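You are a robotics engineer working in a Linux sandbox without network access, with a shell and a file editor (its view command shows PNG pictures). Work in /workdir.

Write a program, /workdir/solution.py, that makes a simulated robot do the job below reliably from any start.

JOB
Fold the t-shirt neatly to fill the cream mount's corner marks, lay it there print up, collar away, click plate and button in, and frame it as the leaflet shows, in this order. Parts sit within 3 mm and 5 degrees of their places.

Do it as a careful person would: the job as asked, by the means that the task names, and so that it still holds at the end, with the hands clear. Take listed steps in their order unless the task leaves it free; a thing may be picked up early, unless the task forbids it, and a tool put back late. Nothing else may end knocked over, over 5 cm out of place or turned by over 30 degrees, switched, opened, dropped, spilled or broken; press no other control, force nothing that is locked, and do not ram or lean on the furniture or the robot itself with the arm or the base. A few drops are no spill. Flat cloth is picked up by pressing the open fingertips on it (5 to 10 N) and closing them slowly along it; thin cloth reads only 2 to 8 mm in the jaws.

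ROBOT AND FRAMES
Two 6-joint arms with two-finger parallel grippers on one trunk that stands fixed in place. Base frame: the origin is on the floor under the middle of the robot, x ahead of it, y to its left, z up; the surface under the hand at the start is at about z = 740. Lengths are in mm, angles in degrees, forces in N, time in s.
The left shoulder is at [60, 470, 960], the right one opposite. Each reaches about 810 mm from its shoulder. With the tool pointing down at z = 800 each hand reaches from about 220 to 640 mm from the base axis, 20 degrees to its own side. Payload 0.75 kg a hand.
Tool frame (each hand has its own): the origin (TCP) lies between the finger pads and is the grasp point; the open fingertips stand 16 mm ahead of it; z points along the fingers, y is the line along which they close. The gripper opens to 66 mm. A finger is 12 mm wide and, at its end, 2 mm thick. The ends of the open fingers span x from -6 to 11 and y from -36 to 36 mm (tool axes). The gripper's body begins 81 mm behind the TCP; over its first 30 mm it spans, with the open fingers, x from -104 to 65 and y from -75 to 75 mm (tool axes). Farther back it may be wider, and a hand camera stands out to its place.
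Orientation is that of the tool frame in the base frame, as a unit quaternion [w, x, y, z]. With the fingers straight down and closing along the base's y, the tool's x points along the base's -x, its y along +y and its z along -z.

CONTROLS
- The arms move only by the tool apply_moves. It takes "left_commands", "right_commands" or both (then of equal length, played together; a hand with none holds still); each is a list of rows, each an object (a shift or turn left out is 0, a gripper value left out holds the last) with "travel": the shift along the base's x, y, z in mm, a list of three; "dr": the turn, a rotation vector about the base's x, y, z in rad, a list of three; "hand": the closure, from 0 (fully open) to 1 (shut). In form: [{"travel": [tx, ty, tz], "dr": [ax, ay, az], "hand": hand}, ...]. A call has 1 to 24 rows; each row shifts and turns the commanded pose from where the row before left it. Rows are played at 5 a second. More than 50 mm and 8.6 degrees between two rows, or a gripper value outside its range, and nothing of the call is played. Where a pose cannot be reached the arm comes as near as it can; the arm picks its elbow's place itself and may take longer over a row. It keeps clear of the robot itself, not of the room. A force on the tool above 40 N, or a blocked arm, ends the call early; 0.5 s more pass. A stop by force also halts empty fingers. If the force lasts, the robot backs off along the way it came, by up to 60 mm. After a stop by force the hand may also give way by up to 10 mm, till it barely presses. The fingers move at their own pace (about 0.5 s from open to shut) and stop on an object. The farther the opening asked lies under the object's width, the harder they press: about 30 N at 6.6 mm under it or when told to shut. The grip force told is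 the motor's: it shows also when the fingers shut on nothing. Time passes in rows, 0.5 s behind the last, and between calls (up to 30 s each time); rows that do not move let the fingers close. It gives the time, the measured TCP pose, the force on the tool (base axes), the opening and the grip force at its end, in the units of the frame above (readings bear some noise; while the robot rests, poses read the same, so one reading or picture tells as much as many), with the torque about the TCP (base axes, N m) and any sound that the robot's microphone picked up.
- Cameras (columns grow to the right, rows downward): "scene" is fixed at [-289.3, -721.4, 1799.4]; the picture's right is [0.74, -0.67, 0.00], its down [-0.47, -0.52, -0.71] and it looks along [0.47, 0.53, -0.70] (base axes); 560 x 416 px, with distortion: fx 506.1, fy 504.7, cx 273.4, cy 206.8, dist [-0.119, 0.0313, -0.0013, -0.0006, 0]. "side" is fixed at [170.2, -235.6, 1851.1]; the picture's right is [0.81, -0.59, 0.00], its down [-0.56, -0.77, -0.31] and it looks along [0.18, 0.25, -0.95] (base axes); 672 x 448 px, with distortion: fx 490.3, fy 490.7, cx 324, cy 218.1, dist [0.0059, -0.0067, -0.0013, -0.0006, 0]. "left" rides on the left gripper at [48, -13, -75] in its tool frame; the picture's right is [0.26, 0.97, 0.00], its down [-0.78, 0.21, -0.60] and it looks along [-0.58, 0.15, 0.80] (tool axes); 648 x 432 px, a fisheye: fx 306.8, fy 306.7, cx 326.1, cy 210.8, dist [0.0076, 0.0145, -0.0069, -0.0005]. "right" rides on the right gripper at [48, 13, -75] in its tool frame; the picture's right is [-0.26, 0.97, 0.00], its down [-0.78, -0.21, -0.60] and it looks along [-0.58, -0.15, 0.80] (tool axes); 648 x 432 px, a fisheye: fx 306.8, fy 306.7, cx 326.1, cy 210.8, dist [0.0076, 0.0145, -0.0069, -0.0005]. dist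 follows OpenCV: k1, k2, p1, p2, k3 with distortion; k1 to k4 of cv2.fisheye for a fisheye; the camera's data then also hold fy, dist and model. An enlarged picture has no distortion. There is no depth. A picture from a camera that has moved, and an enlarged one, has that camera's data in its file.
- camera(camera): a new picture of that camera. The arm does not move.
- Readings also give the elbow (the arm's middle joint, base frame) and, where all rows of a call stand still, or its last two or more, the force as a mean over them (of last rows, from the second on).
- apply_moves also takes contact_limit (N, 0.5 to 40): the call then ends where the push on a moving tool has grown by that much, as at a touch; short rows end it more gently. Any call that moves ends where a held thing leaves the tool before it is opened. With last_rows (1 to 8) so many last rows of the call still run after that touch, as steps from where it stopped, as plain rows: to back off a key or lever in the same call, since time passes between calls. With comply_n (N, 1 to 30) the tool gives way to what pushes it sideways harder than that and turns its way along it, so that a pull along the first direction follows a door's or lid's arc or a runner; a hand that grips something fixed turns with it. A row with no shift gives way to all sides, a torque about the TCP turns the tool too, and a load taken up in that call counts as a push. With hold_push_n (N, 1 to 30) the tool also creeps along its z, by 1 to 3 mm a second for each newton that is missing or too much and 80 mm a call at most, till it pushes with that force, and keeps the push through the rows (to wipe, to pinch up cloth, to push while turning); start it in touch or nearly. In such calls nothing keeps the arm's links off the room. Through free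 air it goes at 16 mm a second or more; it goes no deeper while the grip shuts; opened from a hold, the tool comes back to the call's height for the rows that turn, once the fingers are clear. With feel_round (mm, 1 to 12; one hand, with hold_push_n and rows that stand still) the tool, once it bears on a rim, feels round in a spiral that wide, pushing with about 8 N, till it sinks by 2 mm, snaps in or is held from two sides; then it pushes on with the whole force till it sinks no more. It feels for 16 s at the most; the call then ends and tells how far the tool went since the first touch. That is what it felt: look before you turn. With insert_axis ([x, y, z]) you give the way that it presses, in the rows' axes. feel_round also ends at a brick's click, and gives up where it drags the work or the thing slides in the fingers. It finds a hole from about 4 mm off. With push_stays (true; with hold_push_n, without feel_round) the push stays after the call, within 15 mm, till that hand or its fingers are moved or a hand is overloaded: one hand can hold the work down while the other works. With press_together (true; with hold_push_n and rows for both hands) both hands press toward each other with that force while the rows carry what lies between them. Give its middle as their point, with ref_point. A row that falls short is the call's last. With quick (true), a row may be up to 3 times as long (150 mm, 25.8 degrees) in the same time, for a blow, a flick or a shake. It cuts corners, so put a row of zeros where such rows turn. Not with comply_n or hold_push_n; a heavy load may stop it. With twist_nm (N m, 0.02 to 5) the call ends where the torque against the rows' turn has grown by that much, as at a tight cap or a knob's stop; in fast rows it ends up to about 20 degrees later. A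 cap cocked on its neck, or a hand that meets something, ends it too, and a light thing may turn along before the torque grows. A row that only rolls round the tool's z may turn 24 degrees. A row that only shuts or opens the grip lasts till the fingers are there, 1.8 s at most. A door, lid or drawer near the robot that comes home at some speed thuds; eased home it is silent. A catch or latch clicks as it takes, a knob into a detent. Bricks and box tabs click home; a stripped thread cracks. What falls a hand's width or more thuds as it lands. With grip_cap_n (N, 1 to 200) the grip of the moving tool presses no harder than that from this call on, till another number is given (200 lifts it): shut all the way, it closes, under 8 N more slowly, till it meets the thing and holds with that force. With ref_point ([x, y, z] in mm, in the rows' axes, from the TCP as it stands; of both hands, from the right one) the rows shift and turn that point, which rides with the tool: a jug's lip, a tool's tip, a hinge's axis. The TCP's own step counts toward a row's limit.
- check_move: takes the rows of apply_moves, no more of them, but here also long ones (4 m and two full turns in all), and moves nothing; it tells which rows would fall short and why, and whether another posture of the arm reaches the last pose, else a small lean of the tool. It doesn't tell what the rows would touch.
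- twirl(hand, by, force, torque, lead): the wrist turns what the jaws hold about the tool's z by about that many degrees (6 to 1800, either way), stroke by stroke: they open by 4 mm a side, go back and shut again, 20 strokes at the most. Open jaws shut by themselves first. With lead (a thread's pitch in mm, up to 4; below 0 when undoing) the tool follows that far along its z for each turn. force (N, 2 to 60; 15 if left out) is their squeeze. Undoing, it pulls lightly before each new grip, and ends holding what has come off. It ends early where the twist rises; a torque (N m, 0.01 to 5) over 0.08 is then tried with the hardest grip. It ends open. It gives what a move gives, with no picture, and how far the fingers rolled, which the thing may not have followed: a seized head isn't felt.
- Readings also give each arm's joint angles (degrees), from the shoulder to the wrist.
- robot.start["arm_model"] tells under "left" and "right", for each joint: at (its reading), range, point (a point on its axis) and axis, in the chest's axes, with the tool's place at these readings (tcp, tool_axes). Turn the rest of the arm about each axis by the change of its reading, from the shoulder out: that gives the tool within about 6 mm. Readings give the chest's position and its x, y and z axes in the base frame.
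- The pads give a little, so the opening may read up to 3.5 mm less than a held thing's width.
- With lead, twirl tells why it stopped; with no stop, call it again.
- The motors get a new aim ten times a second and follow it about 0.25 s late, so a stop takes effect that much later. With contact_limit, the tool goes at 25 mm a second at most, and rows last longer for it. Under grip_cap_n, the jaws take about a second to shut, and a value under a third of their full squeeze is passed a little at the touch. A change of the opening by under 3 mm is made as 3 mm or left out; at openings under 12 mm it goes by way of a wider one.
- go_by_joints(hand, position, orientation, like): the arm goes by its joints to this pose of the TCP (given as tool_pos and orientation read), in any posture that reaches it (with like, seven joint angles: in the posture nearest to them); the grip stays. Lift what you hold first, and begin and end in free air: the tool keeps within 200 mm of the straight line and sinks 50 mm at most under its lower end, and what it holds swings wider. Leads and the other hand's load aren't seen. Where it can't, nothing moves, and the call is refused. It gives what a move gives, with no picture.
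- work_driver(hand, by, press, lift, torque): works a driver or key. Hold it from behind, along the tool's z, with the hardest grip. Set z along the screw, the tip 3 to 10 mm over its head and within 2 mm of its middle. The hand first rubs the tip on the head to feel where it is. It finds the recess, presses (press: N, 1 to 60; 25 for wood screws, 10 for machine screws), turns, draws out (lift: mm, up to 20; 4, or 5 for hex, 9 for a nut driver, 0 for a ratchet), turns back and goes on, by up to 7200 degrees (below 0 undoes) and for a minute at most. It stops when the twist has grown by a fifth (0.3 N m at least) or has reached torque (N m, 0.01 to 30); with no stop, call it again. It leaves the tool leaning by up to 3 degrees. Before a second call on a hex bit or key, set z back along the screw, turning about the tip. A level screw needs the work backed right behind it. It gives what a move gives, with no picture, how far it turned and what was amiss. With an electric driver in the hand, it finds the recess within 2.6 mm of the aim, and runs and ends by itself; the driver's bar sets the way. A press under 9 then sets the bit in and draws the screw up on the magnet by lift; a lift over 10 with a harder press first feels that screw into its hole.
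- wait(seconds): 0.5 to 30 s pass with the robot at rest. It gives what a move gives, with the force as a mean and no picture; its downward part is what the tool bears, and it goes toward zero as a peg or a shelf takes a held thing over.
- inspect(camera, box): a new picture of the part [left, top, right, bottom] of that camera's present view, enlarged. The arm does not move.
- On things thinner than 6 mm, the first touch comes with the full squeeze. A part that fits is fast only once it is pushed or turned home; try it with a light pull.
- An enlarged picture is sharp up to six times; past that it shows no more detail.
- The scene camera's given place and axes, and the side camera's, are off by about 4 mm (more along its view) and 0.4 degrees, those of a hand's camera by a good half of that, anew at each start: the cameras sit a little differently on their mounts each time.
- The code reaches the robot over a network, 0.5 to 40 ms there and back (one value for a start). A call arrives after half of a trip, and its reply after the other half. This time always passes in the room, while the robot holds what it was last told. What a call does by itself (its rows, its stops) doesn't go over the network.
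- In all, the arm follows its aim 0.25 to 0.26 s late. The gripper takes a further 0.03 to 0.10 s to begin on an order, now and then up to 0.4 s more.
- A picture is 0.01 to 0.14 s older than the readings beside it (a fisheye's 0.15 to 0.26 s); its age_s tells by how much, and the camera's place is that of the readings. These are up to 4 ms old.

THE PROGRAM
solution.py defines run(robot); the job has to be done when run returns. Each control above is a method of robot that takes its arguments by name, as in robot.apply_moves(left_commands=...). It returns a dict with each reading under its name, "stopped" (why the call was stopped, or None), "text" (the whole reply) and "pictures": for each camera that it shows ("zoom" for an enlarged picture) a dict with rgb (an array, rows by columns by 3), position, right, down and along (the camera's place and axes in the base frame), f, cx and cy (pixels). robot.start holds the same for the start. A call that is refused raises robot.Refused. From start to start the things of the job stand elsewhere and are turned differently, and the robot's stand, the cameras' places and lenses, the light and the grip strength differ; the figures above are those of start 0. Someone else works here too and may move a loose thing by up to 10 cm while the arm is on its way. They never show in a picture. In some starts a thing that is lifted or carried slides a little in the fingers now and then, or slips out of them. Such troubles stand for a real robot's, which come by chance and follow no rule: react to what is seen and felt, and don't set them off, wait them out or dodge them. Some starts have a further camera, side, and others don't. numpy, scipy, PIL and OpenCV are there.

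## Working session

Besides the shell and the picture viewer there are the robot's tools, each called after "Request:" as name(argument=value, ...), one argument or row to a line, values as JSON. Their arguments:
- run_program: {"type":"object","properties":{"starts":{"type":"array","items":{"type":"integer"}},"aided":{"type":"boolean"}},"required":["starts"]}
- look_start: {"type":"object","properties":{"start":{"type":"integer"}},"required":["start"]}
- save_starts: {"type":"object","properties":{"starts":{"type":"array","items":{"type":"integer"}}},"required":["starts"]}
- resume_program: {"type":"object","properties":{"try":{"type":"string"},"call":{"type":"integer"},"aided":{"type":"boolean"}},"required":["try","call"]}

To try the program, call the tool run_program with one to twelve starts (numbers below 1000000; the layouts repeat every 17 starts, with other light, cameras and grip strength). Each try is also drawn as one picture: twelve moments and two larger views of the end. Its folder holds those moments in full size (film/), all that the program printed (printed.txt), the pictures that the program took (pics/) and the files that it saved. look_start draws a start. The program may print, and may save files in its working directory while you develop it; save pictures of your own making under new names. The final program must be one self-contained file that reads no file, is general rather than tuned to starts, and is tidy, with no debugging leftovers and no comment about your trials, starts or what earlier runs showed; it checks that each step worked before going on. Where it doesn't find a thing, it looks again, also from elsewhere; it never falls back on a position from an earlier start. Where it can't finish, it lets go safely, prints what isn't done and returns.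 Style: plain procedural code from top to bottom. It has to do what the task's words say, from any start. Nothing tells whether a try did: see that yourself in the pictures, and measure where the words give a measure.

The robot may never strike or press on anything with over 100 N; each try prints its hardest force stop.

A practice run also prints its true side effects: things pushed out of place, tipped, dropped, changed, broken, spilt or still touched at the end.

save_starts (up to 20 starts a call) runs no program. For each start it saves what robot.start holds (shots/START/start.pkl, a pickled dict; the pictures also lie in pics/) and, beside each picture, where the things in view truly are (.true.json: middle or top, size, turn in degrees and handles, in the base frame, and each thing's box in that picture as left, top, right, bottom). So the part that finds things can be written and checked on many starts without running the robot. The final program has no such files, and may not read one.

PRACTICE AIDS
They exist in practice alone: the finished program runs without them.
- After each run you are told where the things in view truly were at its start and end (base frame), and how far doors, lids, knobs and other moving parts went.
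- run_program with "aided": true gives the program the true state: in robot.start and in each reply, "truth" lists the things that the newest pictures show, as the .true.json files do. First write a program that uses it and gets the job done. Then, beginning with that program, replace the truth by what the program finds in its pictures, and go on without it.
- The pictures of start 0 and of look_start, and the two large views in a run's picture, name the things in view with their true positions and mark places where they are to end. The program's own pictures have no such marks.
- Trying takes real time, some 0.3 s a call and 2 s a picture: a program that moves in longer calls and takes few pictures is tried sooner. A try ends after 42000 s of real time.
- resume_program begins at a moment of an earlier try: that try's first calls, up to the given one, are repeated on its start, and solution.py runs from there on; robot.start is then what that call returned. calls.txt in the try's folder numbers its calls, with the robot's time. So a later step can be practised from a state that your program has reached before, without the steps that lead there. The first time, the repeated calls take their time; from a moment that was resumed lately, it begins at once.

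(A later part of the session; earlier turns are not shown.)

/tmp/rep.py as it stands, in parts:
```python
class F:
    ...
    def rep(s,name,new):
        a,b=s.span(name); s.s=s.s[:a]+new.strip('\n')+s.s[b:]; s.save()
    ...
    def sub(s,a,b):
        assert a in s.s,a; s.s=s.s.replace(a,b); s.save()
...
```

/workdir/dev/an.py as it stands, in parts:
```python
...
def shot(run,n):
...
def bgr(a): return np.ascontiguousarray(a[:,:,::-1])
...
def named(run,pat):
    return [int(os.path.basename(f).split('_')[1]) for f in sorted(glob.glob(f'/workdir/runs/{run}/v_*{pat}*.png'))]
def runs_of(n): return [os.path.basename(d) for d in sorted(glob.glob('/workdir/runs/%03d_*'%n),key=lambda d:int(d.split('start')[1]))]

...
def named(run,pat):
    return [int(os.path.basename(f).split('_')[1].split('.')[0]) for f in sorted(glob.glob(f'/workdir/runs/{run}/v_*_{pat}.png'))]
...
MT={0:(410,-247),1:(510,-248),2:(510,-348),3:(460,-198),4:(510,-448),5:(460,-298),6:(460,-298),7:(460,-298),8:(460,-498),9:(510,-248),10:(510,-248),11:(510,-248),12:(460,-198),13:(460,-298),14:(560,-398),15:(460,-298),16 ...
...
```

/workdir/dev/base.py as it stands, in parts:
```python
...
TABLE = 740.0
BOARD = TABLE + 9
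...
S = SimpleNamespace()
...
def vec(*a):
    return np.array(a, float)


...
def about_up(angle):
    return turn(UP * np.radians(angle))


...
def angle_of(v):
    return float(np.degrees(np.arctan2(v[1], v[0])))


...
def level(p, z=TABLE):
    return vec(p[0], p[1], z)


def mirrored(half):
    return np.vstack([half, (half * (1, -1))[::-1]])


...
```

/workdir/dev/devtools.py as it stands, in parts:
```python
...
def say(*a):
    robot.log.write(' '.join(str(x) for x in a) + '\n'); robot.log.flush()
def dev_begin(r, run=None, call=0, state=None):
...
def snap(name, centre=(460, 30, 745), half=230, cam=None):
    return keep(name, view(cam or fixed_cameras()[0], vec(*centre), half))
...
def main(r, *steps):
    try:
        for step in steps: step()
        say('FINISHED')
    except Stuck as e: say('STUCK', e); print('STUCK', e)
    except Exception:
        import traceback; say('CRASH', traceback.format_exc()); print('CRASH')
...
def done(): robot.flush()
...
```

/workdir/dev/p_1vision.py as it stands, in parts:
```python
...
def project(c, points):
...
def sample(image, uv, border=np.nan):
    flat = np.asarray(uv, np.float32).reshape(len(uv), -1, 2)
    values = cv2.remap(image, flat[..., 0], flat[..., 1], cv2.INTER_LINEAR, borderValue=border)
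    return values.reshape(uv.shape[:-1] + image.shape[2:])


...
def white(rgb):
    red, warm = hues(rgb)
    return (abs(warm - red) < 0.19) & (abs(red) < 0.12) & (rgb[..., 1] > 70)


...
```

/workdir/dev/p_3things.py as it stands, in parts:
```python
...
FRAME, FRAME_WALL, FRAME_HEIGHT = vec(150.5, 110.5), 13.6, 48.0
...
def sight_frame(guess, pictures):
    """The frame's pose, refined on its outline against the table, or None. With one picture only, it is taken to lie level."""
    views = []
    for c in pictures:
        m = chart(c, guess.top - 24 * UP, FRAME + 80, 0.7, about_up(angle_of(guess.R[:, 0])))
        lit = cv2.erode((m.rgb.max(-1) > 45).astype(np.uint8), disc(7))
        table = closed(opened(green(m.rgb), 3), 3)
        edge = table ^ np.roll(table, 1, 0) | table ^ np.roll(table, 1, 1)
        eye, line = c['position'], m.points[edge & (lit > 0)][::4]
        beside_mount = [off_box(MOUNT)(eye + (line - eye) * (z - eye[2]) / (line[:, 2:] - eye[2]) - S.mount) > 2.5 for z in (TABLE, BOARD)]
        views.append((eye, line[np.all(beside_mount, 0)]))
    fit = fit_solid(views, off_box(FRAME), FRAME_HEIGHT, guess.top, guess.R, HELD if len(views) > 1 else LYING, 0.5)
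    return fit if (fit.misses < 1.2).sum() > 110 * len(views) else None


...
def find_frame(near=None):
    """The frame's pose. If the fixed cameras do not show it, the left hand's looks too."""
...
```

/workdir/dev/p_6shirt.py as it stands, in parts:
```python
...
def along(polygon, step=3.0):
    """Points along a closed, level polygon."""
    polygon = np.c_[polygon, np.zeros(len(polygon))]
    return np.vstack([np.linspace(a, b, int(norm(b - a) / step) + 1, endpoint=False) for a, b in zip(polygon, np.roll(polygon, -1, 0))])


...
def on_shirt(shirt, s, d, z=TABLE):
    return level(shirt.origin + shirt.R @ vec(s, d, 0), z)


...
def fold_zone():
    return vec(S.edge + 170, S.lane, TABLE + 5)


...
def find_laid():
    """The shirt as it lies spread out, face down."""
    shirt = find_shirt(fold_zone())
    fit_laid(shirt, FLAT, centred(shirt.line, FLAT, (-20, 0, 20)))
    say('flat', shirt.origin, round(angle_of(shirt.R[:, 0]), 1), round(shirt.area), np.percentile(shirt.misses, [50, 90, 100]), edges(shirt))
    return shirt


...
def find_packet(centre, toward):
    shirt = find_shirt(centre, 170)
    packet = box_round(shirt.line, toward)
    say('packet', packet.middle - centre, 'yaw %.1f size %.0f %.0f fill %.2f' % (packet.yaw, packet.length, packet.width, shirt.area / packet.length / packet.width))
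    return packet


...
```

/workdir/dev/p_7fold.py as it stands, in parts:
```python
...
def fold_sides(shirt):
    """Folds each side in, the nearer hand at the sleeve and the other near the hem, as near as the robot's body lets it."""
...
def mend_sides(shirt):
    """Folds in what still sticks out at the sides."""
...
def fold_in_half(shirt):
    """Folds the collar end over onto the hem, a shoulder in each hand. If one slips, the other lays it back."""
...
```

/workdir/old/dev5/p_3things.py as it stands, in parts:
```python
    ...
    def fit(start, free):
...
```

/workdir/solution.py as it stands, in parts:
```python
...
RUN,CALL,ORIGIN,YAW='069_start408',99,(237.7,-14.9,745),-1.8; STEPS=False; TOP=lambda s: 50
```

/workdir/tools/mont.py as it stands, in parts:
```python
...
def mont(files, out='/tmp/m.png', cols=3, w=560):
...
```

```bash
cd /workdir; cat dev/devtools.py dev/full*.txt dev/half.txt dev/an.py tools/b; cat /tmp/b.py
```

```text
# ---- development harness
import pickle, time, os, sys, glob, copy, json
class Logged:
    def __init__(s, r, n=0):
        s.r, s.n, s.start, s.Refused = r, n, r.start, r.Refused
        s.t0 = time.time(); s.pending = False
        s.log = open('log.txt', 'w')
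    def flush(s):
        if s.pending:
            os.makedirs('state', exist_ok=True)
            pickle.dump({**vars(S), **s.after}, open('state/%d.pkl' % s.n, 'wb'))
    def __getattr__(s, name):
        f = getattr(s.r, name)
        def call(**k):
            s.flush()
            t = time.time(); rep = f(**k); s.n += 1; s.pending = True
            s.after = copy.deepcopy({k: getattr(S, k) for k in ('sent', 'aim', 'opening', 'sense', 'reading', 'push')})
            s.after['_fix'] = [(h, not rep['stopped']) for h in HANDS if h + '_commands' in k]
            o = {a: (len(b) if a.endswith('commands') else b) for a, b in k.items()}
            line = '#%d %s %s real %.1f/%.0f' % (s.n, name, o, time.time() - t, time.time() - s.t0)
            if 'time_s' in rep:
                line += ' t=%.1f' % rep['time_s']
                for h in HANDS:
                    if h + '_commands' in k or name == 'wait':
                        S.now.update({a: b for a, b in rep.items() if a != 'pictures'}); line += ' | %s %s e%s F%s g%.1f' % (h[0], tip_of(h).round().astype(int).tolist(), (tip_of(h) - aim_of(h)).round(1).tolist(), [round(f) for f in rep[h + '_contact_force']], rep[h + '_finger_gap'])
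                extra = [l for l in rep['text'].split('\n') if not l.startswith(('time_s', 'left_', 'right_', 'chest')) and 'joints allow' not in l and not l.startswith('stops so far') or 'stopped' in l]
                line += ' ' + str(extra) if extra else ''
            if rep.get('stopped'): line += ' STOP ' + str(rep['stopped'])
            s.log.write(line + '\n'); s.log.flush()
            os.makedirs('shots', exist_ok=True)
            for c, p in rep.get('pictures', {}).items():
                q = dict(p); q['rgb'] = cv2.imencode('.jpg', p['rgb'][:, :, ::-1], [cv2.IMWRITE_JPEG_QUALITY, 97])[1]
                pickle.dump({'cam': q, 'name': k.get('camera'), 'zoom': c == 'zoom', 'now': {a: b for a, b in S.now.items() if a not in ('text', 'arm_model')}, 'truth': rep.get('truth'), 'S': {a: b for a, b in vars(S).items() if a not in ('now', 'truth')}}, open('shots/%d.pkl' % s.n, 'wb'))
            if name == 'camera' and sys._getframe(2).f_code.co_name in ('two_views', 'look_from') and hasattr(S, 'lane'): keep('frame3', rep['pictures'][k['camera']])
            if name == 'inspect':
                fr = sys._getframe(1); names = []
                while fr: names.append(fr.f_code.co_name); fr = fr.f_back
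                tag = next(n for n in names if n not in ('enlarged', 'view', 'find_shirt', 'close_look', 'frame_near', 'locate_frame', 'sight_frame', 'two_views') and n[0] != '<')
                if tag not in ('look_for', 'calibrate', 'snap'): keep(tag.replace('_', '') + {'scene': '2', 'left': '3'}.get(k['camera'], ''), rep['pictures']['zoom'])
            if rep.get('truth'): S.truth = {**getattr(S, 'truth', {}), **{t['name'].split()[-1]: t for t in rep['truth']}}
            return rep
        return call
def say(*a):
    robot.log.write(' '.join(str(x) for x in a) + '\n'); robot.log.flush()
def dev_begin(r, run=None, call=0, state=None):
    global robot
    np.set_printoptions(precision=1, suppress=True, linewidth=200)
    if run is None:
        begin(Logged(r))
    else:
        robot = Logged(r, call)
        vars(S).update(pickle.load(open('/workdir/runs/%s/state/%d.pkl' % (run, state or call), 'rb')))
        vars(S).setdefault('clicks', 0); vars(S).setdefault('seen', {}); vars(S).setdefault('shirt_laid', False); vars(S).setdefault('watched', S.mount)
        for h, keep_aim in vars(S).pop('_fix'): take_stand(h, keep_aim)
    if r.start.get('truth'): S.truth = {**getattr(S, 'truth', {}), **{t['name'].split()[-1]: t for t in r.start['truth']}}
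def keep(name, c):
    cv2.imwrite('v_%03d_%s.png' % (robot.n, name), c['rgb'][:, :, ::-1]); return c
def snap(name, centre=(460, 30, 745), half=230, cam=None):
    return keep(name, view(cam or fixed_cameras()[0], vec(*centre), half))
def shirt():
    t = S.truth['t-shirt']; say('shirt', {k: t.get(k) for k in ('centre', 'own_corners', 'neck', 'lies_open', 'top_z')}); return t
def edges(shirt): return [[round(side_edge(shirt, s, side)) for s in (15, 100, 180, 255, 310)] for side in (1, -1)]
def caught():
    snap('held', aim_of('right'), 150)
    if not hasattr(S, 'truth'): return
    own = vec(*S.truth['t-shirt']['own_corners']); return own[0] - tip_of('right'), own[3] - tip_of('right'), own[1] - tip_of('left')
def laid():
    snap('oblique', S.mount, 140, fixed_cameras()[-1])
    if not hasattr(S, 'truth'): return
    t = S.truth['t-shirt']; return (vec(*t['corners']) - S.mount)[:, :2].round().tolist(), vec(*t['neck']) - S.mount, t['top_z']
def main(r, *steps):
    try:
        for step in steps: step()
        say('FINISHED')
    except Stuck as e: say('STUCK', e); print('STUCK', e)
    except Exception:
        import traceback; say('CRASH', traceback.format_exc()); print('CRASH')
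def rigid(): main(robot, lambda: click_in('plate'), lambda: click_in('button'), set_frame)
def start_no(): return int(os.getcwd().split('start')[-1].split('_')[0])
def run_no(): return int(os.path.basename(os.getcwd()).split('_')[0])
def layout_truth():
    th = {}
    for f in glob.glob('/workdir/shots/%d/pics/*.true.json' % (start_no() % 17)):
        for t in json.load(open(f))['things']: th[t['name'].split()[-1]] = t
    S.truth = {**th, **getattr(S, 'truth', {})}
def done(): robot.flush()
def angles(hand, p, R):
    e, w, spare = posture(hand, p, R); az = bearing(hand, w); o = heading(az)
    up = np.degrees(np.arctan2((e - shoulder(hand)) @ o, (e - shoulder(hand))[2])); fore = np.arctan2((w - e) @ o, (w - e)[2])
    roll, pitch, spin = Rotation.from_matrix((about_up(az) @ turn([0, fore, 0])).T @ R).as_euler('ZYZ', degrees=True)
    return vec(az, up - ELBOW_SET, np.degrees(fore) - up + ELBOW_SET, roll, pitch, spin, spare)
def body_points(tip, R, opening):
    op = opening / 2; P = []
    for lo, hi in (((-25, -77, -100), (25, 77, -65)), ((-110, -27, -135), (-45, 27, -92)), ((42, -25, -92), (67, 25, -68)), ((-35, -35, -230), (35, 35, -100)), ((-27, -op - 26, -62), (27, op + 26, -50)), ((-6, -op - 2, 14), (8, op + 2, 16))):
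        P.append(np.stack(np.meshgrid(*[np.linspace(a, b, max(2, int((b - a) / 14) + 1)) for a, b in zip(lo, hi)]), -1).reshape(-1, 3))
    return np.vstack(P) @ R.T + tip - TIP * R[:, 2]
_plan = plan
def plan(legs):
    from scipy.spatial import cKDTree
    steps = _plan(legs); worst = 999; told = set()
    for i, st in enumerate(steps):
        for h, (tip, R, g, _) in st.items():
            q = angles(h, tip - TIP * R[:, 2], R)
            if h not in told and not (q[6] > -1 and 12 < q[4] < 125 and abs(q[5]) < 173 and abs(q[3]) < 100 and q[2] < 172): say('UNREACHABLE', h, i, tip, q); told.add(h)
        both = [(st.get(h) or (*S.aim[h], S.opening[h]))[:3] for h in HANDS]
        if norm(both[0][0] - both[1][0]) < 330:
            d = cKDTree(body_points(*both[0])).query(body_points(*both[1]))[0].min()
            if d < worst: worst, k = d, i
    if worst < 22: say('CLOSE', round(worst), 'row', k)
    return steps
def true_part(name, part):
    t = getattr(S, 'truth', {}).get(name)
    if not t: return ''
    MT={0:(410,-247),1:(510,-248),2:(510,-348),3:(460,-198),4:(510,-448),5:(460,-298),6:(460,-298),7:(460,-298),8:(460,-498),9:(510,-248),10:(510,-248),11:(510,-248),12:(460,-198),13:(460,-298),14:(560,-398),15:(460,-298),16:(510,-248)}
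    return 'TRUE tilt %d err %s' % (t['tilt'], part.top - 8.5 * part.R[:, 2] - (vec(*t['centre']) + S.mount - vec(*MT[start_no() % 17], BOARD)))
job = run
def run(r):
    global begin
    dev_begin(r); begin=lambda g: None
    main(r,lambda: job(robot)); done()
job = run
_find_laid = find_laid
def find_laid():
    shirt = _find_laid()
    if start_no() % 4 == 1 and not hasattr(S, 'forced'): S.forced = True; shirt.misses = shirt.misses * 0 + 20; say('FORCED')
    return shirt
def run(r):
    global begin
    if start_no() % 3 == 0: r.start['pictures'].pop('side', None)
    dev_begin(r); begin=lambda g: None
    main(r,lambda: job(robot)); done()
job = run
def run(r):
    global begin
    if start_no() % 3 == 0: r.start['pictures'].pop('side', None)
    dev_begin(r); begin=lambda g: None
    main(r,lambda: job(robot)); done()
def look(name):
    for cam in ('scene',): snap(name, vec(S.edge + 130, S.lane, TABLE + 30), 170, cam)
_swing = swing
def swing(ends, heights, n, speed):
    if n != 10: return _swing(ends, heights, n, speed)
    legs = [{h: way(S.aim[h][0] + s * (tip - S.aim[h][0]) + min((1 - abs(2 * s - 1)) * 125, TOP(s)) * UP,
                    turn(s * rotvec(R @ S.aim[h][1].T)) @ S.aim[h][1], speed=speed) for h, (tip, R) in ends.items()}
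            for s in (1 - np.cos(np.linspace(0, np.pi, n + 1)[1:])) / 2]
    if STEPS:
        for part in (legs[:4], legs[4:6], legs[6:7], legs[7:]): move(part); look('half')
    else: move(legs)
    for h in HANDS: keep('half', picture(h))
    return holds_cloth(*ends)
def run(r):
    dev_begin(r, RUN, CALL)
    def f():
        shirt = find_shirt(fold_zone()); shirt.origin, shirt.R = vec(*ORIGIN), about_up(YAW); follow(shirt, HANDS)
        fold_in_half(shirt)
        find_packet(on_shirt(shirt, 85, 0, TABLE + 9), 0); snap('half', on_shirt(shirt, 85, 0, TABLE + 9), 130, 'scene')
        c = robot.inspect(camera='side', box=[0,0,672,448]); 
    main(r,f); done()
import sys, pickle, glob, os, json, numpy as np, cv2
sys.path[:0]=['/workdir/dev','/workdir/tools']
np.set_printoptions(precision=1, suppress=True, linewidth=200)
from mont import mont
for f in ['/workdir/dev/base.py']+sorted(glob.glob('/workdir/dev/p_*.py')): exec(compile(open(f).read(),f,'exec'))
def shot(run,n):
    d=pickle.load(open(f'/workdir/runs/{run}/shots/{n}.pkl','rb'))
    c=d['cam']; c['rgb']=np.ascontiguousarray(cv2.imdecode(c['rgb'],1)[:,:,::-1]); c['_now']=d['now']; c['_name']=d['name']; c['_zoom']=d['zoom']; c['_truth']=d['truth']
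    if 'S' in d:
        vars(S).update(d['S']); S.now=d['now']
        if 'tint' not in d['S']: S.tint=tints(run)
        if run.startswith('030'): recal(run)
        c=corrected(d['name'],c)
    return c
def ortho_(c,x0,x1,y0,y1,z,res=1.0):
    X,Y=np.meshgrid(np.arange(x1,x0,-res),np.arange(y1,y0,-res),indexing='ij')
    uv=project(c,np.stack([X,Y,X*0+z],-1)).astype(np.float32)
    return cv2.remap(c['rgb'],uv[...,0],uv[...,1],cv2.INTER_LINEAR)
def bgr(a): return np.ascontiguousarray(a[:,:,::-1])
def truth_of(s):
    th={}
    for f in glob.glob(f'/workdir/shots/{s%17}/pics/*.true.json'):
        for t in json.load(open(f))['things']: th[t['name'].split()[-1]]=t
    return th
def say(*a): print(*a)
def edges(shirt): return [[round(side_edge(shirt, s, side)) for s in (15, 100, 180, 255, 310)] for side in (1, -1)]
def grid(im,x1,y1,res,step=50,col=(255,0,0)):
    im=im.copy()
    for x in range(int(x1//step)*step,int(x1-im.shape[0]*res),-step):
        r=int((x1-x)/res); cv2.line(im,(0,r),(8,r),col,1); cv2.putText(im,str(x),(9,r+4),0,.35,col,1)
    for y in range(int(y1//step)*step,int(y1-im.shape[1]*res),-step):
        c=int((y1-y)/res); cv2.line(im,(c,im.shape[0]-8),(c,im.shape[0]),col,1); cv2.putText(im,str(y),(c-10,im.shape[0]-11),0,.35,col,1)
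    return im
def named(run,pat):
    return [int(os.path.basename(f).split('_')[1]) for f in sorted(glob.glob(f'/workdir/runs/{run}/v_*{pat}*.png'))]
def runs_of(n): return [os.path.basename(d) for d in sorted(glob.glob('/workdir/runs/%03d_*'%n),key=lambda d:int(d.split('start')[1]))]

def recal(run):
    s,S.mount=pickle.load(open(f'/workdir/runs/{run}/sight.pkl','rb')); S.arm_error={h:np.zeros(9) for h in HANDS}; S.lens_error={}; S.sent={}; S.aim={}; S.push={}; S.reading={}; S.sense={h:np.zeros(6) for h in HANDS}
    solve_errors([(n,int(p is not None),np.c_[E,np.eye(len(x),3)*(p is not None)] if n in HANDS else E,x-(0 if len(x)==6 else vec(0,0,1.2)),C) for n,p,E,x,C in s])
def named_shot(run,pat): return shot(run,named(run,pat)[0])
def named(run,pat):
    return [int(os.path.basename(f).split('_')[1].split('.')[0]) for f in sorted(glob.glob(f'/workdir/runs/{run}/v_*_{pat}.png'))]
def plan_view(c,x0,x1,y0,y1,res,z=745,label=''):
    im=cv2.resize(bgr(ortho_(c,x0,x1,y0,y1,z,res/2)),None,fx=.5,fy=.5,interpolation=cv2.INTER_AREA)
    im=grid(im,x1,y1,res,200 if res>2.5 else 100 if res>1 else 50); cv2.putText(im,label,(40,14),0,.45,(0,0,255),1,cv2.LINE_AA); return im
def angles(hand, p, R):
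    e, w, spare = posture(hand, p, R); az = bearing(hand, w); o = heading(az)
    up = np.degrees(np.arctan2((e - shoulder(hand)) @ o, (e - shoulder(hand))[2])); fore = np.arctan2((w - e) @ o, (w - e)[2])
    roll, pitch, spin = Rotation.from_matrix((about_up(az) @ turn([0, fore, 0])).T @ R).as_euler('ZYZ', degrees=True)
    return vec(az, up - ELBOW_SET, np.degrees(fore) - up + ELBOW_SET, roll, pitch, spin)
COL=[(200,0,0),(0,0,220),(0,150,0),(200,0,200),(0,160,200),(200,160,0),(0,0,0),(120,120,120),(90,0,120),(0,90,255),(120,60,0),(0,200,120)]
def scatter(x,y,c,xr=None,yr=None,title='',w=260,h=220):
    xr=xr or (min(x),max(x)+1e-9); yr=yr or (min(y),max(y)+1e-9); im=np.full((h,w,3),255,np.uint8)
    X=lambda v:int(5+(v-xr[0])/(xr[1]-xr[0])*(w-10)); Y=lambda v:int(h-5-(v-yr[0])/(yr[1]-yr[0])*(h-10))
    for v in np.arange(np.ceil(yr[0]),yr[1]+.01,max(1,round((yr[1]-yr[0])/6))): cv2.line(im,(0,Y(v)),(w,Y(v)),(220,220,220)); cv2.putText(im,'%g'%v,(0,Y(v)),0,.3,(0,0,0))
    cv2.line(im,(X(0),0),(X(0),h),(220,220,220))
    for a,b,k in zip(x,y,c): cv2.circle(im,(X(a),Y(b)),1,COL[int(k)%12],-1)
    cv2.putText(im,'%s x %.0f..%.0f'%(title,*xr),(25,12),0,.4,(0,0,0)); cv2.rectangle(im,(0,0),(w-1,h-1),(0,0,0)); return im

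_T={}
def start_cam(run,name):
    f=f'/workdir/runs/{run}/pics/000_{name}.png'; c=json.load(open(f[:-4]+'.json')); c={k:(np.array(v) if isinstance(v,list) else v) for k,v in c.items()}; c['rgb']=bgr(cv2.imread(f)); return c
def tints(run):
    if run not in _T: _T[run]={n:tint_of(start_cam(run,n)) for n in ('side','scene','left','right')}
    return _T[run]
MT={0:(410,-247),1:(510,-248),2:(510,-348),3:(460,-198),4:(510,-448),5:(460,-298),6:(460,-298),7:(460,-298),8:(460,-498),9:(510,-248),10:(510,-248),11:(510,-248),12:(460,-198),13:(460,-298),14:(560,-398),15:(460,-298),16:(510,-248)}
def named(run,pat):
    return sorted(int(os.path.basename(f).split('_')[1].split('.')[0]) for p in (pat,pat+'2') for f in glob.glob(f'/workdir/runs/{run}/v_*_{p}.png'))
#!/bin/bash
# usage: tools/b exp.py  (experiment on stdin if no file)
cd /workdir
cat dev/base.py $(ls dev/p_*.py 2>/dev/null) dev/devtools.py > solution.py
cat >> solution.py
python3 -m py_compile solution.py && date
exec(open('/workdir/dev/an.py').read())
def ring(c,fit):
    pts=fit.top+along(mirrored(vec([-1,1],[1,1]))*(FRAME-FRAME_WALL/2),6)@fit.R.T
    rgb=sample(c['rgb'],project(c,pts)[:,None],0)
    return white(rgb).mean()
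run='069_start414'
c=shot(run,24); g=spot_frame(c); c=shot(run,25); f=sight_frame(g,[c]); print(f.top,angle_of(f.R[:,0]),(f.misses<1.2).sum(),ring(c,f))
c=shot(run,27); f2=sight_frame(f,[c]); print(f2.top,angle_of(f2.R[:,0]),(f2.misses<1.2).sum(),ring(c,f2))
out=[]
for run in runs_of(69)+runs_of(60):
    for n in named(run,'findframe')[:6]:
        c=shot(run,n); t=[t for t in c['_truth'] or [] if 'frame' in t['name']]
        if not t: continue
        yaw=[v for a,v in t[0].items() if 'turn' in a][0]
        off=S.mount-vec(*MT[int(run[9:])%17],BOARD)
        g=SimpleNamespace(top=level(vec(*t[0]['centre'])+off,FRAME_TOP),R=about_up(yaw+90)); f=sight_frame(g,[c])
        out.append((round(ring(c,g),2),f and int((f.misses<1.2).sum()),run[9:],n))
print(sorted(out,key=lambda o:o[0])[:12]); print(sorted(out,key=lambda o:o[1] or 0)[:12]); print(len(out))
```

```bash
cd /workdir; cat > /tmp/b.py <<'EOF'
exec(open('/workdir/dev/an.py').read())
def ring(c,fit):
    pts=fit.top+along(mirrored(vec([-1,1],[1,1]))*(FRAME-FRAME_WALL/2),6)@fit.R.T
    rgb=sample(c['rgb'],project(c,pts)[:,None],0)
    return white(rgb).mean()
out=[]
for run in runs_of(69)+runs_of(60):
    for pat in ('findframe','takeframe','lowerframe'):
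      for n in named(run,pat)[:5]:
        c=shot(run,n); t=[t for t in c['_truth'] or [] if 'frame' in t['name']]
        if not t: continue
        t=t[0]
        if not out: print(t)
        yaw=t['yaw']
        off=S.mount-vec(*MT[int(run[9:])%17],BOARD)
        best=None
        for y in (yaw,yaw+90):
            g=SimpleNamespace(top=vec(*t['centre'])+level(off,24),R=about_up(y))
            r=ring(c,g)
            if best is None or r>best[0]: best=(r,g)
        out.append((round(best[0],2),pat,c['_name'],run[9:],n))
print(sorted(out)[:30]); print(len(out))
EOF
time python3 /tmp/b.py
```

```text
{'name': 'open box frame', 'centre': [491.0, 405.0, 764.0], 'size': [221.0, 301.0, 48.0], 'yaw': 97.0, 'tilt': 0, 'foot_top_z': [740.0, 788.0]}
[(np.float64(0.66), 'findframe', 'scene', '378', 31), (np.float64(0.67), 'findframe', 'scene', '378', 37), (np.float64(0.67), 'findframe', 'scene', '378', 102), (np.float64(0.74), 'findframe', 'scene', '378', 29), (np.float64(0.74), 'findframe', 'scene', '381', 29), (np.float64(0.76), 'lowerframe', 'scene', '405', 357), (np.float64(0.77), 'findframe', 'scene', '381', 27), (np.float64(0.77), 'lowerframe', 'scene', '385', 259), (np.float64(0.77), 'lowerframe', 'scene', '405', 350), (np.float64(0.77), 'lowerframe', 'scene', '405', 363), (np.float64(0.77), 'lowerframe', 'scene', '413', 648), (np.float64(0.78), 'lowerframe', 'scene', '377', 244), (np.float64(0.78), 'lowerframe', 'scene', '385', 262), (np.float64(0.78), 'lowerframe', 'scene', '407', 338), (np.float64(0.79), 'lowerframe', 'scene', '407', 332), (np.float64(0.8), 'findframe', 'scene', '414', 27), (np.float64(0.8), 'findframe', 'side', '377', 225), (np.float64(0.8), 'findframe', 'side', '413', 29), (np.float64(0.8), 'findframe', 'side', '413', 31), (np.float64(0.8), 'lowerframe',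 'scene', '406', 431), (np.float64(0.83), 'findframe', 'scene', '414', 34), (np.float64(0.83), 'findframe', 'scene', '414', 36), (np.float64(0.83), 'findframe', 'side', '374', 547), (np.float64(0.83), 'findframe', 'side', '377', 223), (np.float64(0.83), 'lowerframe', 'scene', '377', 250), (np.float64(0.83), 'lowerframe', 'scene', '406', 425), (np.float64(0.84), 'findframe', 'side', '374', 545), (np.float64(0.84), 'findframe', 'side', '385', 241), (np.float64(0.84), 'findframe', 'side', '406', 407), (np.float64(0.84), 'lowerframe', 'scene', '413', 643)]
212
real	0m5.249s
user	0m3.920s
sys	0m0.533s
```

```bash
cd /workdir; cat > /tmp/e.py <<'EOF'
exec(open('/workdir/tools/rep.py').read())
f=F('p_3things.py')
f.sub("""    return fit if (fit.misses < 1.2).sum() > 110 * len(views) else None
""","""    rim = fit.top + along(mirrored(vec([-1, 1], [1, 1])) * (FRAME - FRAME_WALL / 2), 6) @ fit.R.T
    whiteness = max(white(sample(c['rgb'], project(c, rim)[:, None], 0)).mean() for c in pictures)
    return fit if (fit.misses < 1.2).sum() > 110 * len(views) and whiteness > 0.55 else None
""")
EOF
python3 /tmp/e.py; cat tools/rep.py; grep -n "whiteness" dev/p_3things.py; sed -n 60,110p runs/069_start408/log.txt | cut -c1-220
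```

```text
class F:
    def __init__(s,p): s.p='/workdir/dev/'+p; s.s=open(s.p).read()
    def span(s,name):
        a=s.s.index('\ndef %s('%name)+1; b=s.s.find('\n\n\n',a); return a,(len(s.s)-1 if b<0 else b)
    def rep(s,name,new):
        a,b=s.span(name); s.s=s.s[:a]+new.strip('\n')+s.s[b:]; s.save()
    def cut(s,name):
        a,b=s.span(name); s.s=s.s[:a-3]+s.s[b:]; s.save()
    def sub(s,a,b):
        assert a in s.s,a; s.s=s.s.replace(a,b); s.save()
    def save(s): open(s.p,'w').write(s.s)
37:    whiteness = max(white(sample(c['rgb'], project(c, rim)[:, None], 0)).mean() for c in pictures)
38:    return fit if (fit.misses < 1.2).sum() > 110 * len(views) and whiteness > 0.55 else None
#54 apply_moves {'right_commands': 4} real 5.1/155 t=76.5 | r [456, -430, 754] e[1.0, 0.1, 1.8] F[-6, -1, 7] g21.1
stood [-0.7 -0.2 -0.2] [10.3  1.1]
#55 apply_moves {'right_commands': 9} real 7.4/162 t=79.2 | r [454, -430, 797] e[-1.1, -0.3, -3.9] F[-1, 1, -6] g39.5
#56 apply_moves {'right_commands': 11} real 5.8/168 t=82.0 | r [170, -639, 1042] e[0.2, 0.8, 1.8] F[-2, 5, -6] g39.5
#57 inspect {'camera': 'scene', 'box': [40, 232, 378, 416]} real 0.9/169
#58 apply_moves {'right_commands': 12} real 7.5/177 t=85.0 | r [445, -432, 818] e[1.0, 1.1, 0.6] F[-7, -1, 1] g45.6
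#59 wait {'seconds': 0.5} real 2.6/179 t=86.1 | l [171, 640, 1041] e[0.7, 0.3, 0.8] F[0, -3, -1] g65.9 | r [446, -432, 819] e[1.6, 1.8, 0.9] F[-6, -1, 2] g45.6
#60 camera {'camera': 'right'} real 1.1/180
#61 inspect {'camera': 'right', 'box': [214, 0, 400, 167]} real 1.2/182
costs 1.06 3.89
part button [  39.8 -180.8    6.7] 0 0 TRUE tilt 1 err [ 0.8  0.2 -1.8]
#62 apply_moves {'right_commands': 10} real 6.1/188 t=88.8 | r [170, -643, 1040] e[-0.1, -2.5, -0.4] F[-2, 5, -5] g45.6
#63 inspect {'camera': 'scene', 'box': [154, 124, 488, 372]} real 0.9/189
#64 apply_moves {'left_commands': 2, 'right_commands': 2} real 1.9/191 t=89.8 | l [169, 641, 1040] e[-0.6, 1.1, -0.2] F[-4, -4, -6] g65.9 | r [169, -641, 1041] e[-0.5, -0.6, 0.6] F[-1, 1, -4] g45.6
#65 inspect {'camera': 'scene', 'box': [256, 165, 438, 295]} real 0.7/191
heap [338.2  11.4 745. ] 59.5 [ -5. -11.  -5.] [170.6  -4.9  -5. ] [ 4.9 17.5]
#66 apply_moves {'left_commands': 16} real 6.6/198 t=93.7 | l [358, 7, 828] e[-0.4, 1.8, -2.3] F[-7, 12, 0] g35.9
#67 inspect {'camera': 'scene', 'box': [226, 152, 461, 323]} real 0.6/199
moved 0
#68 apply_moves {'left_commands': 3} real 2.8/202 t=94.9 | l [360, 5, 754] e[-0.9, -0.3, -0.5] F[1, -2, 3] g35.9
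#69 apply_moves {'left_commands': 10} real 32.8/234 t=97.5 | l [362, 4, 741] e[0.9, -1.0, 0.1] F[-3, 3, 12] g2.3
pinch [('left', array([361. ,   5.3, 741. ]), array([ 0.9, -1. ,  0.1]), 12, 2.3)]
#70 apply_moves {'left_commands': 2} real 14.0/248 t=98.4 | l [371, 8, 753] e[-0.8, 1.7, -4.0] F[-2, 1, -4] g2.3
#71 apply_moves {'left_commands': 5} real 21.5/270 t=100.0 | l [342, 7, 763] e[-1.1, 0.8, -2.2] F[2, -3, 1] g2.3
#72 apply_moves {'right_commands': 18} real 64.1/334 t=104.2 | r [486, 8, 796] e[-3.5, 1.4, -5.1] F[-6, -3, 2] g39.5
#73 apply_moves {'right_commands': 1} real 12.0/346 t=104.9 | r [494, 4, 799] e[4.7, -2.6, -1.8] F[20, 15, -5] g39.5
#74 apply_moves {'right_commands': 1} real 14.2/360 t=105.6 | r [486, 8, 802] e[-3.1, 1.2, 0.8] F[-1, 0, -5] g39.5
#75 apply_moves {'right_commands': 9} real 65.7/426 t=108.6 | r [486, 13, 770] e[1.1, 1.2, 3.8] F[10, 8, 0] g1.9
scoop 0 [1.1 1.2 3.8] 1.9
#76 apply_moves {'right_commands': 2} real 19.8/446 t=109.6 | r [485, 13, 813] e[-0.2, 1.6, -3.0] F[-2, -2, -6] g1.9
#77 inspect {'camera': 'scene', 'box': [277, 159, 449, 280]} real 1.3/447
caught (array([ -3., -31.,   1.]), array([ 49., -32., -68.]), array([-16.6,   7.1,  -3.4]))
#78 apply_moves {'left_commands': 24, 'right_commands': 24} real 100.6/548 t=115.5 | l [396, 121, 840] e[113.6, -1.5, 88.0] F[-4, 3, 1] g2.3 | r [397, -120, 845] e[115.0, 1.7, 93.4] F[2, 3, 4] g2.1
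#79 apply_moves {'left_commands': 5, 'right_commands': 5} real 29.4/577 t=117.0 | l [284, 119, 756] e[2.3, -2.8, 4.0] F[1, -2, 3] g2.3 | r [283, -120, 758] e[0.6, 2.2, 5.6] F[2, 2, 3] g2.1
#80 apply_moves {'left_commands': 4, 'right_commands': 4} real 24.6/602 t=118.6 | l [283, 127, 778] e[0.6, 4.8, -4.0] F[0, 0, -6] g24.3 | r [282, -126, 779] e[0.4, -4.1, -2.9] F[-2, -1, -7] g23.9
#81 apply_moves {'left_commands': 15, 'right_commands': 15} real 10.0/612 t=122.2 | l [168, 638, 1042] e[-1.9, -1.9, 1.9] F[-2, -4, -5] g24.3 | r [169, -638, 1041] e[-1.3, 1.7, 1.5] F[-2, 5, -6] g23.9
#82 inspect {'camera': 'scene', 'box': [203, 153, 466, 350]} real 1.1/613
flat [249.4  -0.5 745. ] -4.5 88505 [ 1.9  6.4 15.5] [[129, 132, 137, 165, 127], [127, 131, 128, 144, 115]]
#83 apply_moves {'left_commands': 20, 'right_commands': 20} real 13.6/627 t=127.1 | l [498, 133, 754] e[-0.2, -0.3, -1.2] F[1, -1, 3] g24.3 | r [289, 116, 758] e[-1.3, -2.9, 0.8] F[1, 2, 2] g23.9
#84 apply_moves {'right_commands': 1} real 10.1/637 t=127.8 | r [292, 118, 757] e[1.8, -0.4, -0.6] F[-6, -22, 3] g23.9
#85 apply_moves {'left_commands': 10, 'right_commands': 10} real 42.5/680 t=130.4 | l [496, 132, 740] e[-2.3, -1.8, -1.2] F[-7, 4, 12] g4.8 | r [293, 118, 744] e[2.4, -0.4, 0.4] F[-5, -18, 13] g3.6
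pinch [('left', array([498.7, 133.5, 741. ]), array([-2.3, -1.8, -1.2]), 12, 4.8), ('right', array([290.5, 118.7, 743.4]), array([ 2.4, -0.4,  0.4]), 13, 3.6)]
#86 apply_moves {'left_commands': 2, 'right_commands': 2} real 22.9/703 t=131.9 | l [498, 128, 753] e[2.9, 6.0, -3.0] F[0, 1, -6] g2.1 | r [290, 109, 755] e[-1.7, 0.7, -4.6] F[7, 23, -6] g2.1
#87 apply_moves {'left_commands': 10, 'right_commands': 10} real 47.7/750 t=134.5 | l [487, -22, 764] e[-0.8, -1.7, 5.5] F[10, -8, 0] g2.1 | r [279, 32, 759] e[0.3, 0.2, 1.0] F[5, 14, -5] g2.1
#88 apply_moves {'left_commands': 4, 'right_commands': 4} real 32.1/783 t=136.0 | l [481, -17, 777] e[-0.6, 2.6, -9.4] F[15, -15, -3] g22.0 | r [271, 23, 786] e[0.1, 1.2, -0.4] F[4, 12, -5] g22.0
#89 apply_moves {'left_commands': 20, 'right_commands': 20} real 12.5/795 t=140.7 | l [170, 638, 1044] e[-0.1, -1.7, 3.6] F[-2, -4, -5] g22.0 | r [170, -640, 1044] e[-0.4, -0.1, 3.9] F[-2, 3, -6] g22.0
#90 inspect {'camera': 'scene', 'box': [203, 153, 466, 350]} real 1.0/796
edges [242.9  -5.3 745. ] -2.7 [[65, 76, 76, 74, 68], [125, 128, 125, 145, 117]]
#91 apply_moves {'left_commands': 20, 'right_commands': 20} real 15.8/812 t=145.6 | l [288, -128, 755] e[-3.1, 0.6, -3.4] F[0, -3, 4] g25.1 | r [474, -144, 754] e[-0.1, 1.1, -1.3] F[-1, -1, 3] g24.3
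#92 apply_moves {'left_commands': 1} real 15.9/828 t=146.3 | l [291, -127, 755] e[-0.9, 1.3, -3.3] F[-4, 9, -2] g25.1
#93 apply_moves {'left_commands': 1} real 15.6/844 t=147.0 | l [292, -129, 758] e[0.9, -0.6, 0.3] F[-2, 3, -4] g25.1
```

```bash
cd /workdir; cat > dev/crease.txt <<'EOF'
def run(r):
    dev_begin(r, RUN, CALL)
    def f():
        shirt = find_laid()
        fold_sides(shirt)
        snap('sides', fold_zone(), 200, 'scene')
        mend_sides(shirt)
        fold_in_half(shirt)
        find_packet(on_shirt(shirt, 85, 0, TABLE + 9), 0); snap('half', on_shirt(shirt, 85, 0, TABLE + 9), 130, 'scene')
    def g():
        global locate_frame
        was = locate_frame()
        locate_frame = lambda near=None: None
        fr = find_frame()
        say('FRAME', was.top, angle_of(was.R[:, 0]), fr.top, angle_of(fr.R[:, 0]))
    main(r, f, g); done()
EOF
(echo "RUN, CALL = '069_start408', 82"; cat dev/crease.txt) | tools/b
```

```text
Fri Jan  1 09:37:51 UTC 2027
```

Request:
resume_program(
  try="069_start408",
  call=82,
  aided=true,
)

```text
start 408: the program ran to its end; ended at 199 s after 43 calls; force stops 0; side effects: none; picture: runs/071_start408/film.png
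truly, at the start (base frame, mm): yellow baby t-shirt middle [451.0, 34.0, 763.0], its own corners (two of the hem, then the upper outer ends) [[493.0, -27.0, 775.0], [345.0, 8.0, 742.0], [461.0, 130.0, 741.0], [516.0, -16.0, 767.0]], the middle of its top edge [504.0, -27.0, 742.0], 25% lying open; open box frame middle [418.0, 362.0, 764.0], turned -8.0 degrees; keepsake plate middle [308.0, -364.0, 749.0], turned -121.0 degrees; keepsake button middle [310.0, -100.0, 748.0], turned 101.0 degrees; peg holder middle [233.0, -253.0, 744.0], turned -90.0 degrees; leaflet middle [734.0, 12.0, 873.0], turned -86.0 degrees
truly, at the end (base frame, mm): yellow baby t-shirt middle [309.0, -20.0, 756.0], its own corners (two of the hem, then the upper outer ends) [[237.0, -22.0, 757.0], [238.0, -3.0, 753.0], [331.0, 20.0, 758.0], [311.0, -60.0, 755.0]], the middle of its top edge [225.0, -10.0, 759.0], 24% lying open; open box frame middle [418.0, 362.0, 764.0], turned -8.0 degrees; keepsake plate middle [308.0, -364.0, 749.0], turned -121.0 degrees; keepsake button middle [449.0, -428.0, 749.0], turned 51.0 degrees
```

```bash
cd /workdir; grep -v '^#' runs/071_start408/log.txt | cut -c1-250; ls runs/071_start408/v_*
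```

```text
flat [249.4  -0.2 745. ] -4.6 88419 [ 1.9  6.5 15.5] [[129, 131, 137, 164, 127], [127, 130, 128, 144, 114]]
pinch [('left', array([498.9, 133.4, 741. ]), array([-2.2, -1.8, -1.1]), 10, 3.2), ('right', array([290.6, 119.7, 743.4]), array([ 0.8, -0.4,  0.9]), 6, 2.1)]
crease left -0.6 
edges [243.2  -3.4 745. ] -3.4 [[64, 75, 74, 71, 69], [124, 127, 123, 145, 117]]
pinch [('right', array([ 472.9, -146.2,  741. ]), array([-1.2,  4.8,  3. ]), 12, 4.4), ('left', array([ 291.3, -126.6,  743.7]), array([2. , 0.6, 1.4]), 10, 3.0)]
crease right -9.9 
edges [237.6  -2.4 745. ] -4.4 [[56, 69, 71, 71, 71], [65, 68, 63, 61, 68]]
half -6 345 -7
CLOSE 7 row 15
CLOSE 7 row 0
CLOSE 7 row 0
CLOSE 7 row 0
pinch [('left', array([555.3,  31.9, 745.9]), array([-0.6, -0.6, -1.2]), 6, 2.5), ('right', array([546.3, -80. , 745.9]), array([-0.7,  4.5, -0.2]), 12, 1.9)]
CLOSE 5 row 1
CLOSE 3 row 1
CLOSE 3 row 0
CLOSE 5 row 0
pinch [('right', array([543.7, -76.9, 745.9]), array([-2.3,  3.5, -0.6]), 11, 4.2)]
CLOSE 2 row 1
CLOSE 3 row 0
packet [-23.5  -3.4   0. ] yaw -5.2 size 179 158 fill 0.88
FRAME [420.3 360.3 788. ] 81.91142368492257 [421.  359.6 788. ] 82.27661948668454
FINISHED
runs/071_start408/v_083_findlaid2.png
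runs/071_start408/v_090_crease.png
runs/071_start408/v_093_follow2.png
runs/071_start408/v_101_crease.png
runs/071_start408/v_104_follow2.png
runs/071_start408/v_105_sides.png
runs/071_start408/v_118_findpacket2.png
runs/071_start408/v_119_half.png
runs/071_start408/v_121_g2.png
```

```bash
cd /workdir; cat tools/v; tools/v 71 crease,sides,half 2 560
```

```text
#!/usr/bin/env python3
# tools/v RUN PATTERN[,PATTERN] [cols] [width] [starts]: montage of a batch's v_ pictures
import sys,glob,cv2
sys.path.insert(0,'/workdir/tools')
from mont import mont
a=sys.argv[1:]+[None]*4
ims=[]
for run in a[0].split(','):
  for d in sorted(glob.glob('/workdir/runs/%03d_*'%int(run)),key=lambda d:int(d.split('start')[1])):
    s=d.split('start')[1]
    if a[4] and s not in a[4].split(','): continue
    fs=sorted({f for p in a[1].split(',') for f in glob.glob(d+'/v_*_%s.png'%p)})
    for f in fs:
        im=cv2.imread(f); w=int(a[3] or 400); im=cv2.resize(im,(w,int(im.shape[0]*w/im.shape[1])),interpolation=cv2.INTER_AREA)
        cv2.putText(im,s+' '+f.split('/v_')[1][:-4],(3,14),0,.45,(0,0,255),1,cv2.LINE_AA); ims.append(im)
mont(ims,cols=int(a[2] or 4),w=int(a[3] or 400))
```

View /tmp/m.png

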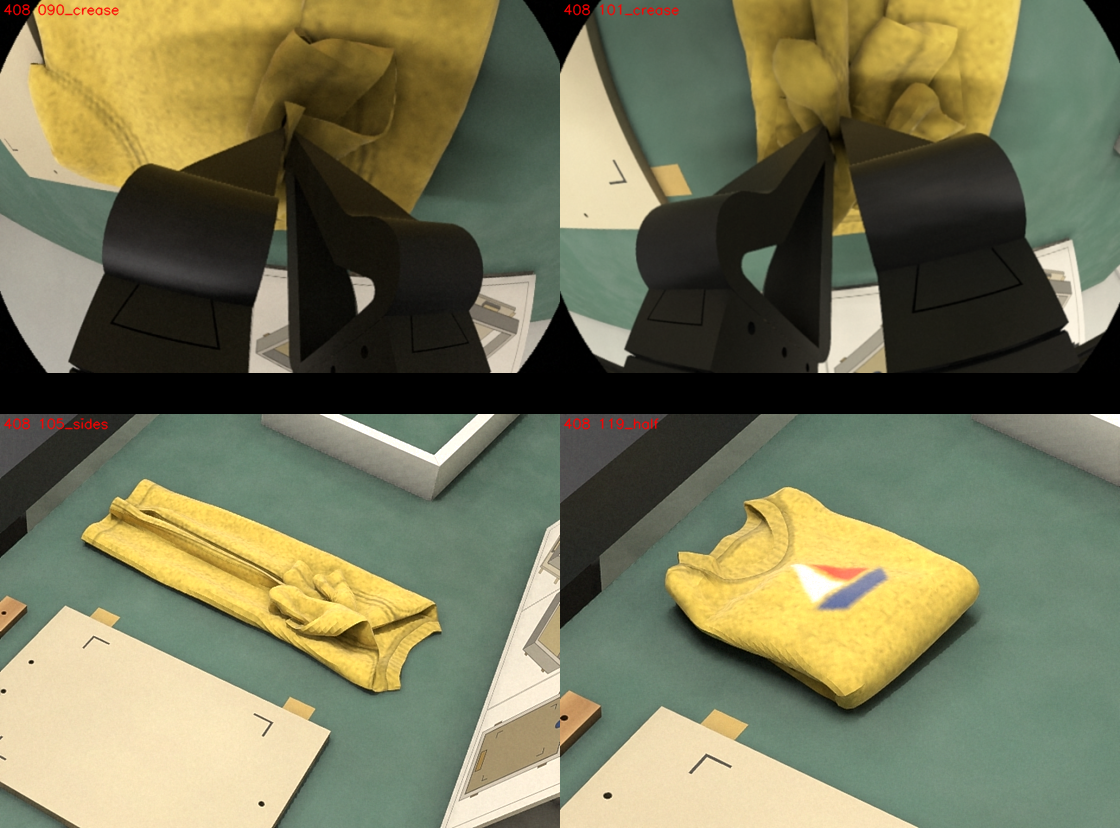

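```bash
cd /workdir; for s in 406 408; do grep -E '^(packet|edges|half|flat|laid|MEND)' runs/069_start$s/log.txt | cut -c1-200; ls runs/069_start$s | grep -E 'findpacket|oblique|follow'; done; cat > /tmp/a.py <<'EOF'
exec(open('/workdir/dev/an.py').read())
ims=[]
for s in (406,408):
    run='069_start%d'%s
    ns=named(run,'findpacket'); ob=named(run,'oblique')
    for n in (named(run,'follow')[-1], ns[0], ns[1], ob[0]):
        im=bgr(shot(run,n)['rgb']); im=cv2.resize(im,(420,int(420*im.shape[0]/im.shape[1]))); cv2.putText(im,'%d %d'%(s,n),(3,14),0,.45,(0,0,255)); ims.append(im)
mont(ims,cols=4,w=420)
EOF
python3 /tmp/a.py
```

```text
flat [245.2  18.6 745. ] 2.8 85048 [ 5.6 17.8 30.5] [[58, 121, 158, 140, 104], [110, 127, 134, 188, 129]]
flat [260.9   6.7 745. ] 7.4 83330 [ 7.1 15.8 32.6] [[114, 116, 155, 139, 82], [126, 132, 150, 178, 109]]
flat [241.2 -13.9 745. ] 10.4 81193 [ 5.3 28.1 38.8] [[-28, 128, 129, 143, 113], [108, 126, 134, 173, 119]]
flat [235.7 -11.7 745. ] 8.0 80015 [ 5.8 33.7 41.2] [[-49, 130, 131, 148, 120], [101, 123, 159, 173, 113]]
flat [233.8 -12.  745. ] 9.8 81912 [ 5.3 26.1 42.9] [[-9, 126, 140, 142, 112], [115, 126, 135, 171, 121]]
flat [249.    4.2 745. ] 7.1 83918 [ 7.3 15.3 30.6] [[109, 119, 148, 141, 88], [127, 134, 174, 178, 104]]
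flat [250.    0.4 745. ] 5.4 84524 [ 5.2 12.2 28.1] [[115, 120, 148, 141, 93], [120, 131, 163, 172, 110]]
edges [242.6   7.2 745. ] 4.6 [[60, 75, 73, 73, 60], [124, 132, 135, 176, 125]]
edges [237.2   2.4 745. ] 4.4 [[63, 80, 79, 79, 64], [72, 72, 69, 69, 72]]
half 0 341 -1
packet [-7.6  8.2 -0. ] yaw 3.5 size 171 184 fill 0.86
packet [-5.4  8.6  0. ] yaw 3.2 size 168 189 fill 0.86
laid ([[-90.0, 82.0], [-64.0, -87.0], [68.0, -50.0], [71.0, 98.0]], array([64.8, 29.6, 11. ]), 787.0)
packet [-3.3  2.2 -0. ] yaw 3.5 size 168 190 fill 0.86
laid ([[-84.0, 81.0], [-63.0, -93.0], [70.0, -57.0], [75.0, 93.0]], array([67.8, 21.6, 11. ]), 788.0)
packet [-2.6  1.  -0. ] yaw 1.4 size 167 191 fill 0.86
laid ([[-81.0, 82.0], [-64.0, -93.0], [69.0, -58.0], [78.0, 91.0]], array([68.8, 18.6, 11. ]), 789.0)
packet [-2.6  1.  -0. ] yaw 1.4 size 167 191 fill 0.86
laid ([[-81.0, 82.0], [-64.0, -93.0], [69.0, -58.0], [78.0, 91.0]], array([68.8, 18.6, 11. ]), 789.0)
v_198_follow.png
v_206_follow.png
v_217_findpacket.png
v_225_findpacket.png
v_226_oblique.png
v_232_findpacket.png
v_233_oblique.png
v_239_findpacket.png
v_240_oblique.png
v_398_findpacket.png
v_399_oblique.png
flat [249.4  -0.5 745. ] -4.5 88505 [ 1.9  6.4 15.5] [[129, 132, 137, 165, 127], [127, 131, 128, 144, 115]]
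edges [242.9  -5.3 745. ] -2.7 [[65, 76, 76, 74, 68], [125, 128, 125, 145, 117]]
edges [237.7 -14.9 745. ] -1.8 [[68, 79, 79, 75, 70], [74, 71, 72, 79, 76]]
half -5 345 0
packet [-13.  -13.5   0. ] yaw 0.0 size 172 193 fill 0.84
packet [-3.7 15.2  0. ] yaw -0.8 size 177 187 fill 0.84
laid ([[-89.0, -60.0], [65.0, -74.0], [52.0, 95.0], [-85.0, 76.0]], array([72.8,  2.9, 13. ]), 787.0)
packet [-2.3  6.2 -0. ] yaw 0.8 size 177 184 fill 0.83
laid ([[-87.0, -70.0], [68.0, -79.0], [71.0, 64.0], [-83.0, 69.0]], array([73.8, -6.1, 14. ]), 784.0)
packet [-1.5  5.5  0. ] yaw 0.0 size 177 183 fill 0.83
laid ([[-87.0, -70.0], [68.0, -80.0], [71.0, 63.0], [-82.0, 68.0]], array([74.8, -9.1, 14. ]), 784.0)
packet [-1.5  5.5  0. ] yaw 0.0 size 177 183 fill 0.83
laid ([[-87.0, -70.0], [68.0, -80.0], [71.0, 63.0], [-82.0, 68.0]], array([74.8, -9.1, 14. ]), 784.0)
v_090_follow2.png
v_099_follow2.png
v_111_findpacket2.png
v_119_findpacket2.png
v_120_oblique.png
v_125_findpacket2.png
v_126_oblique.png
v_131_findpacket2.png
v_132_oblique.png
v_230_findpacket2.png
v_231_oblique.png
```

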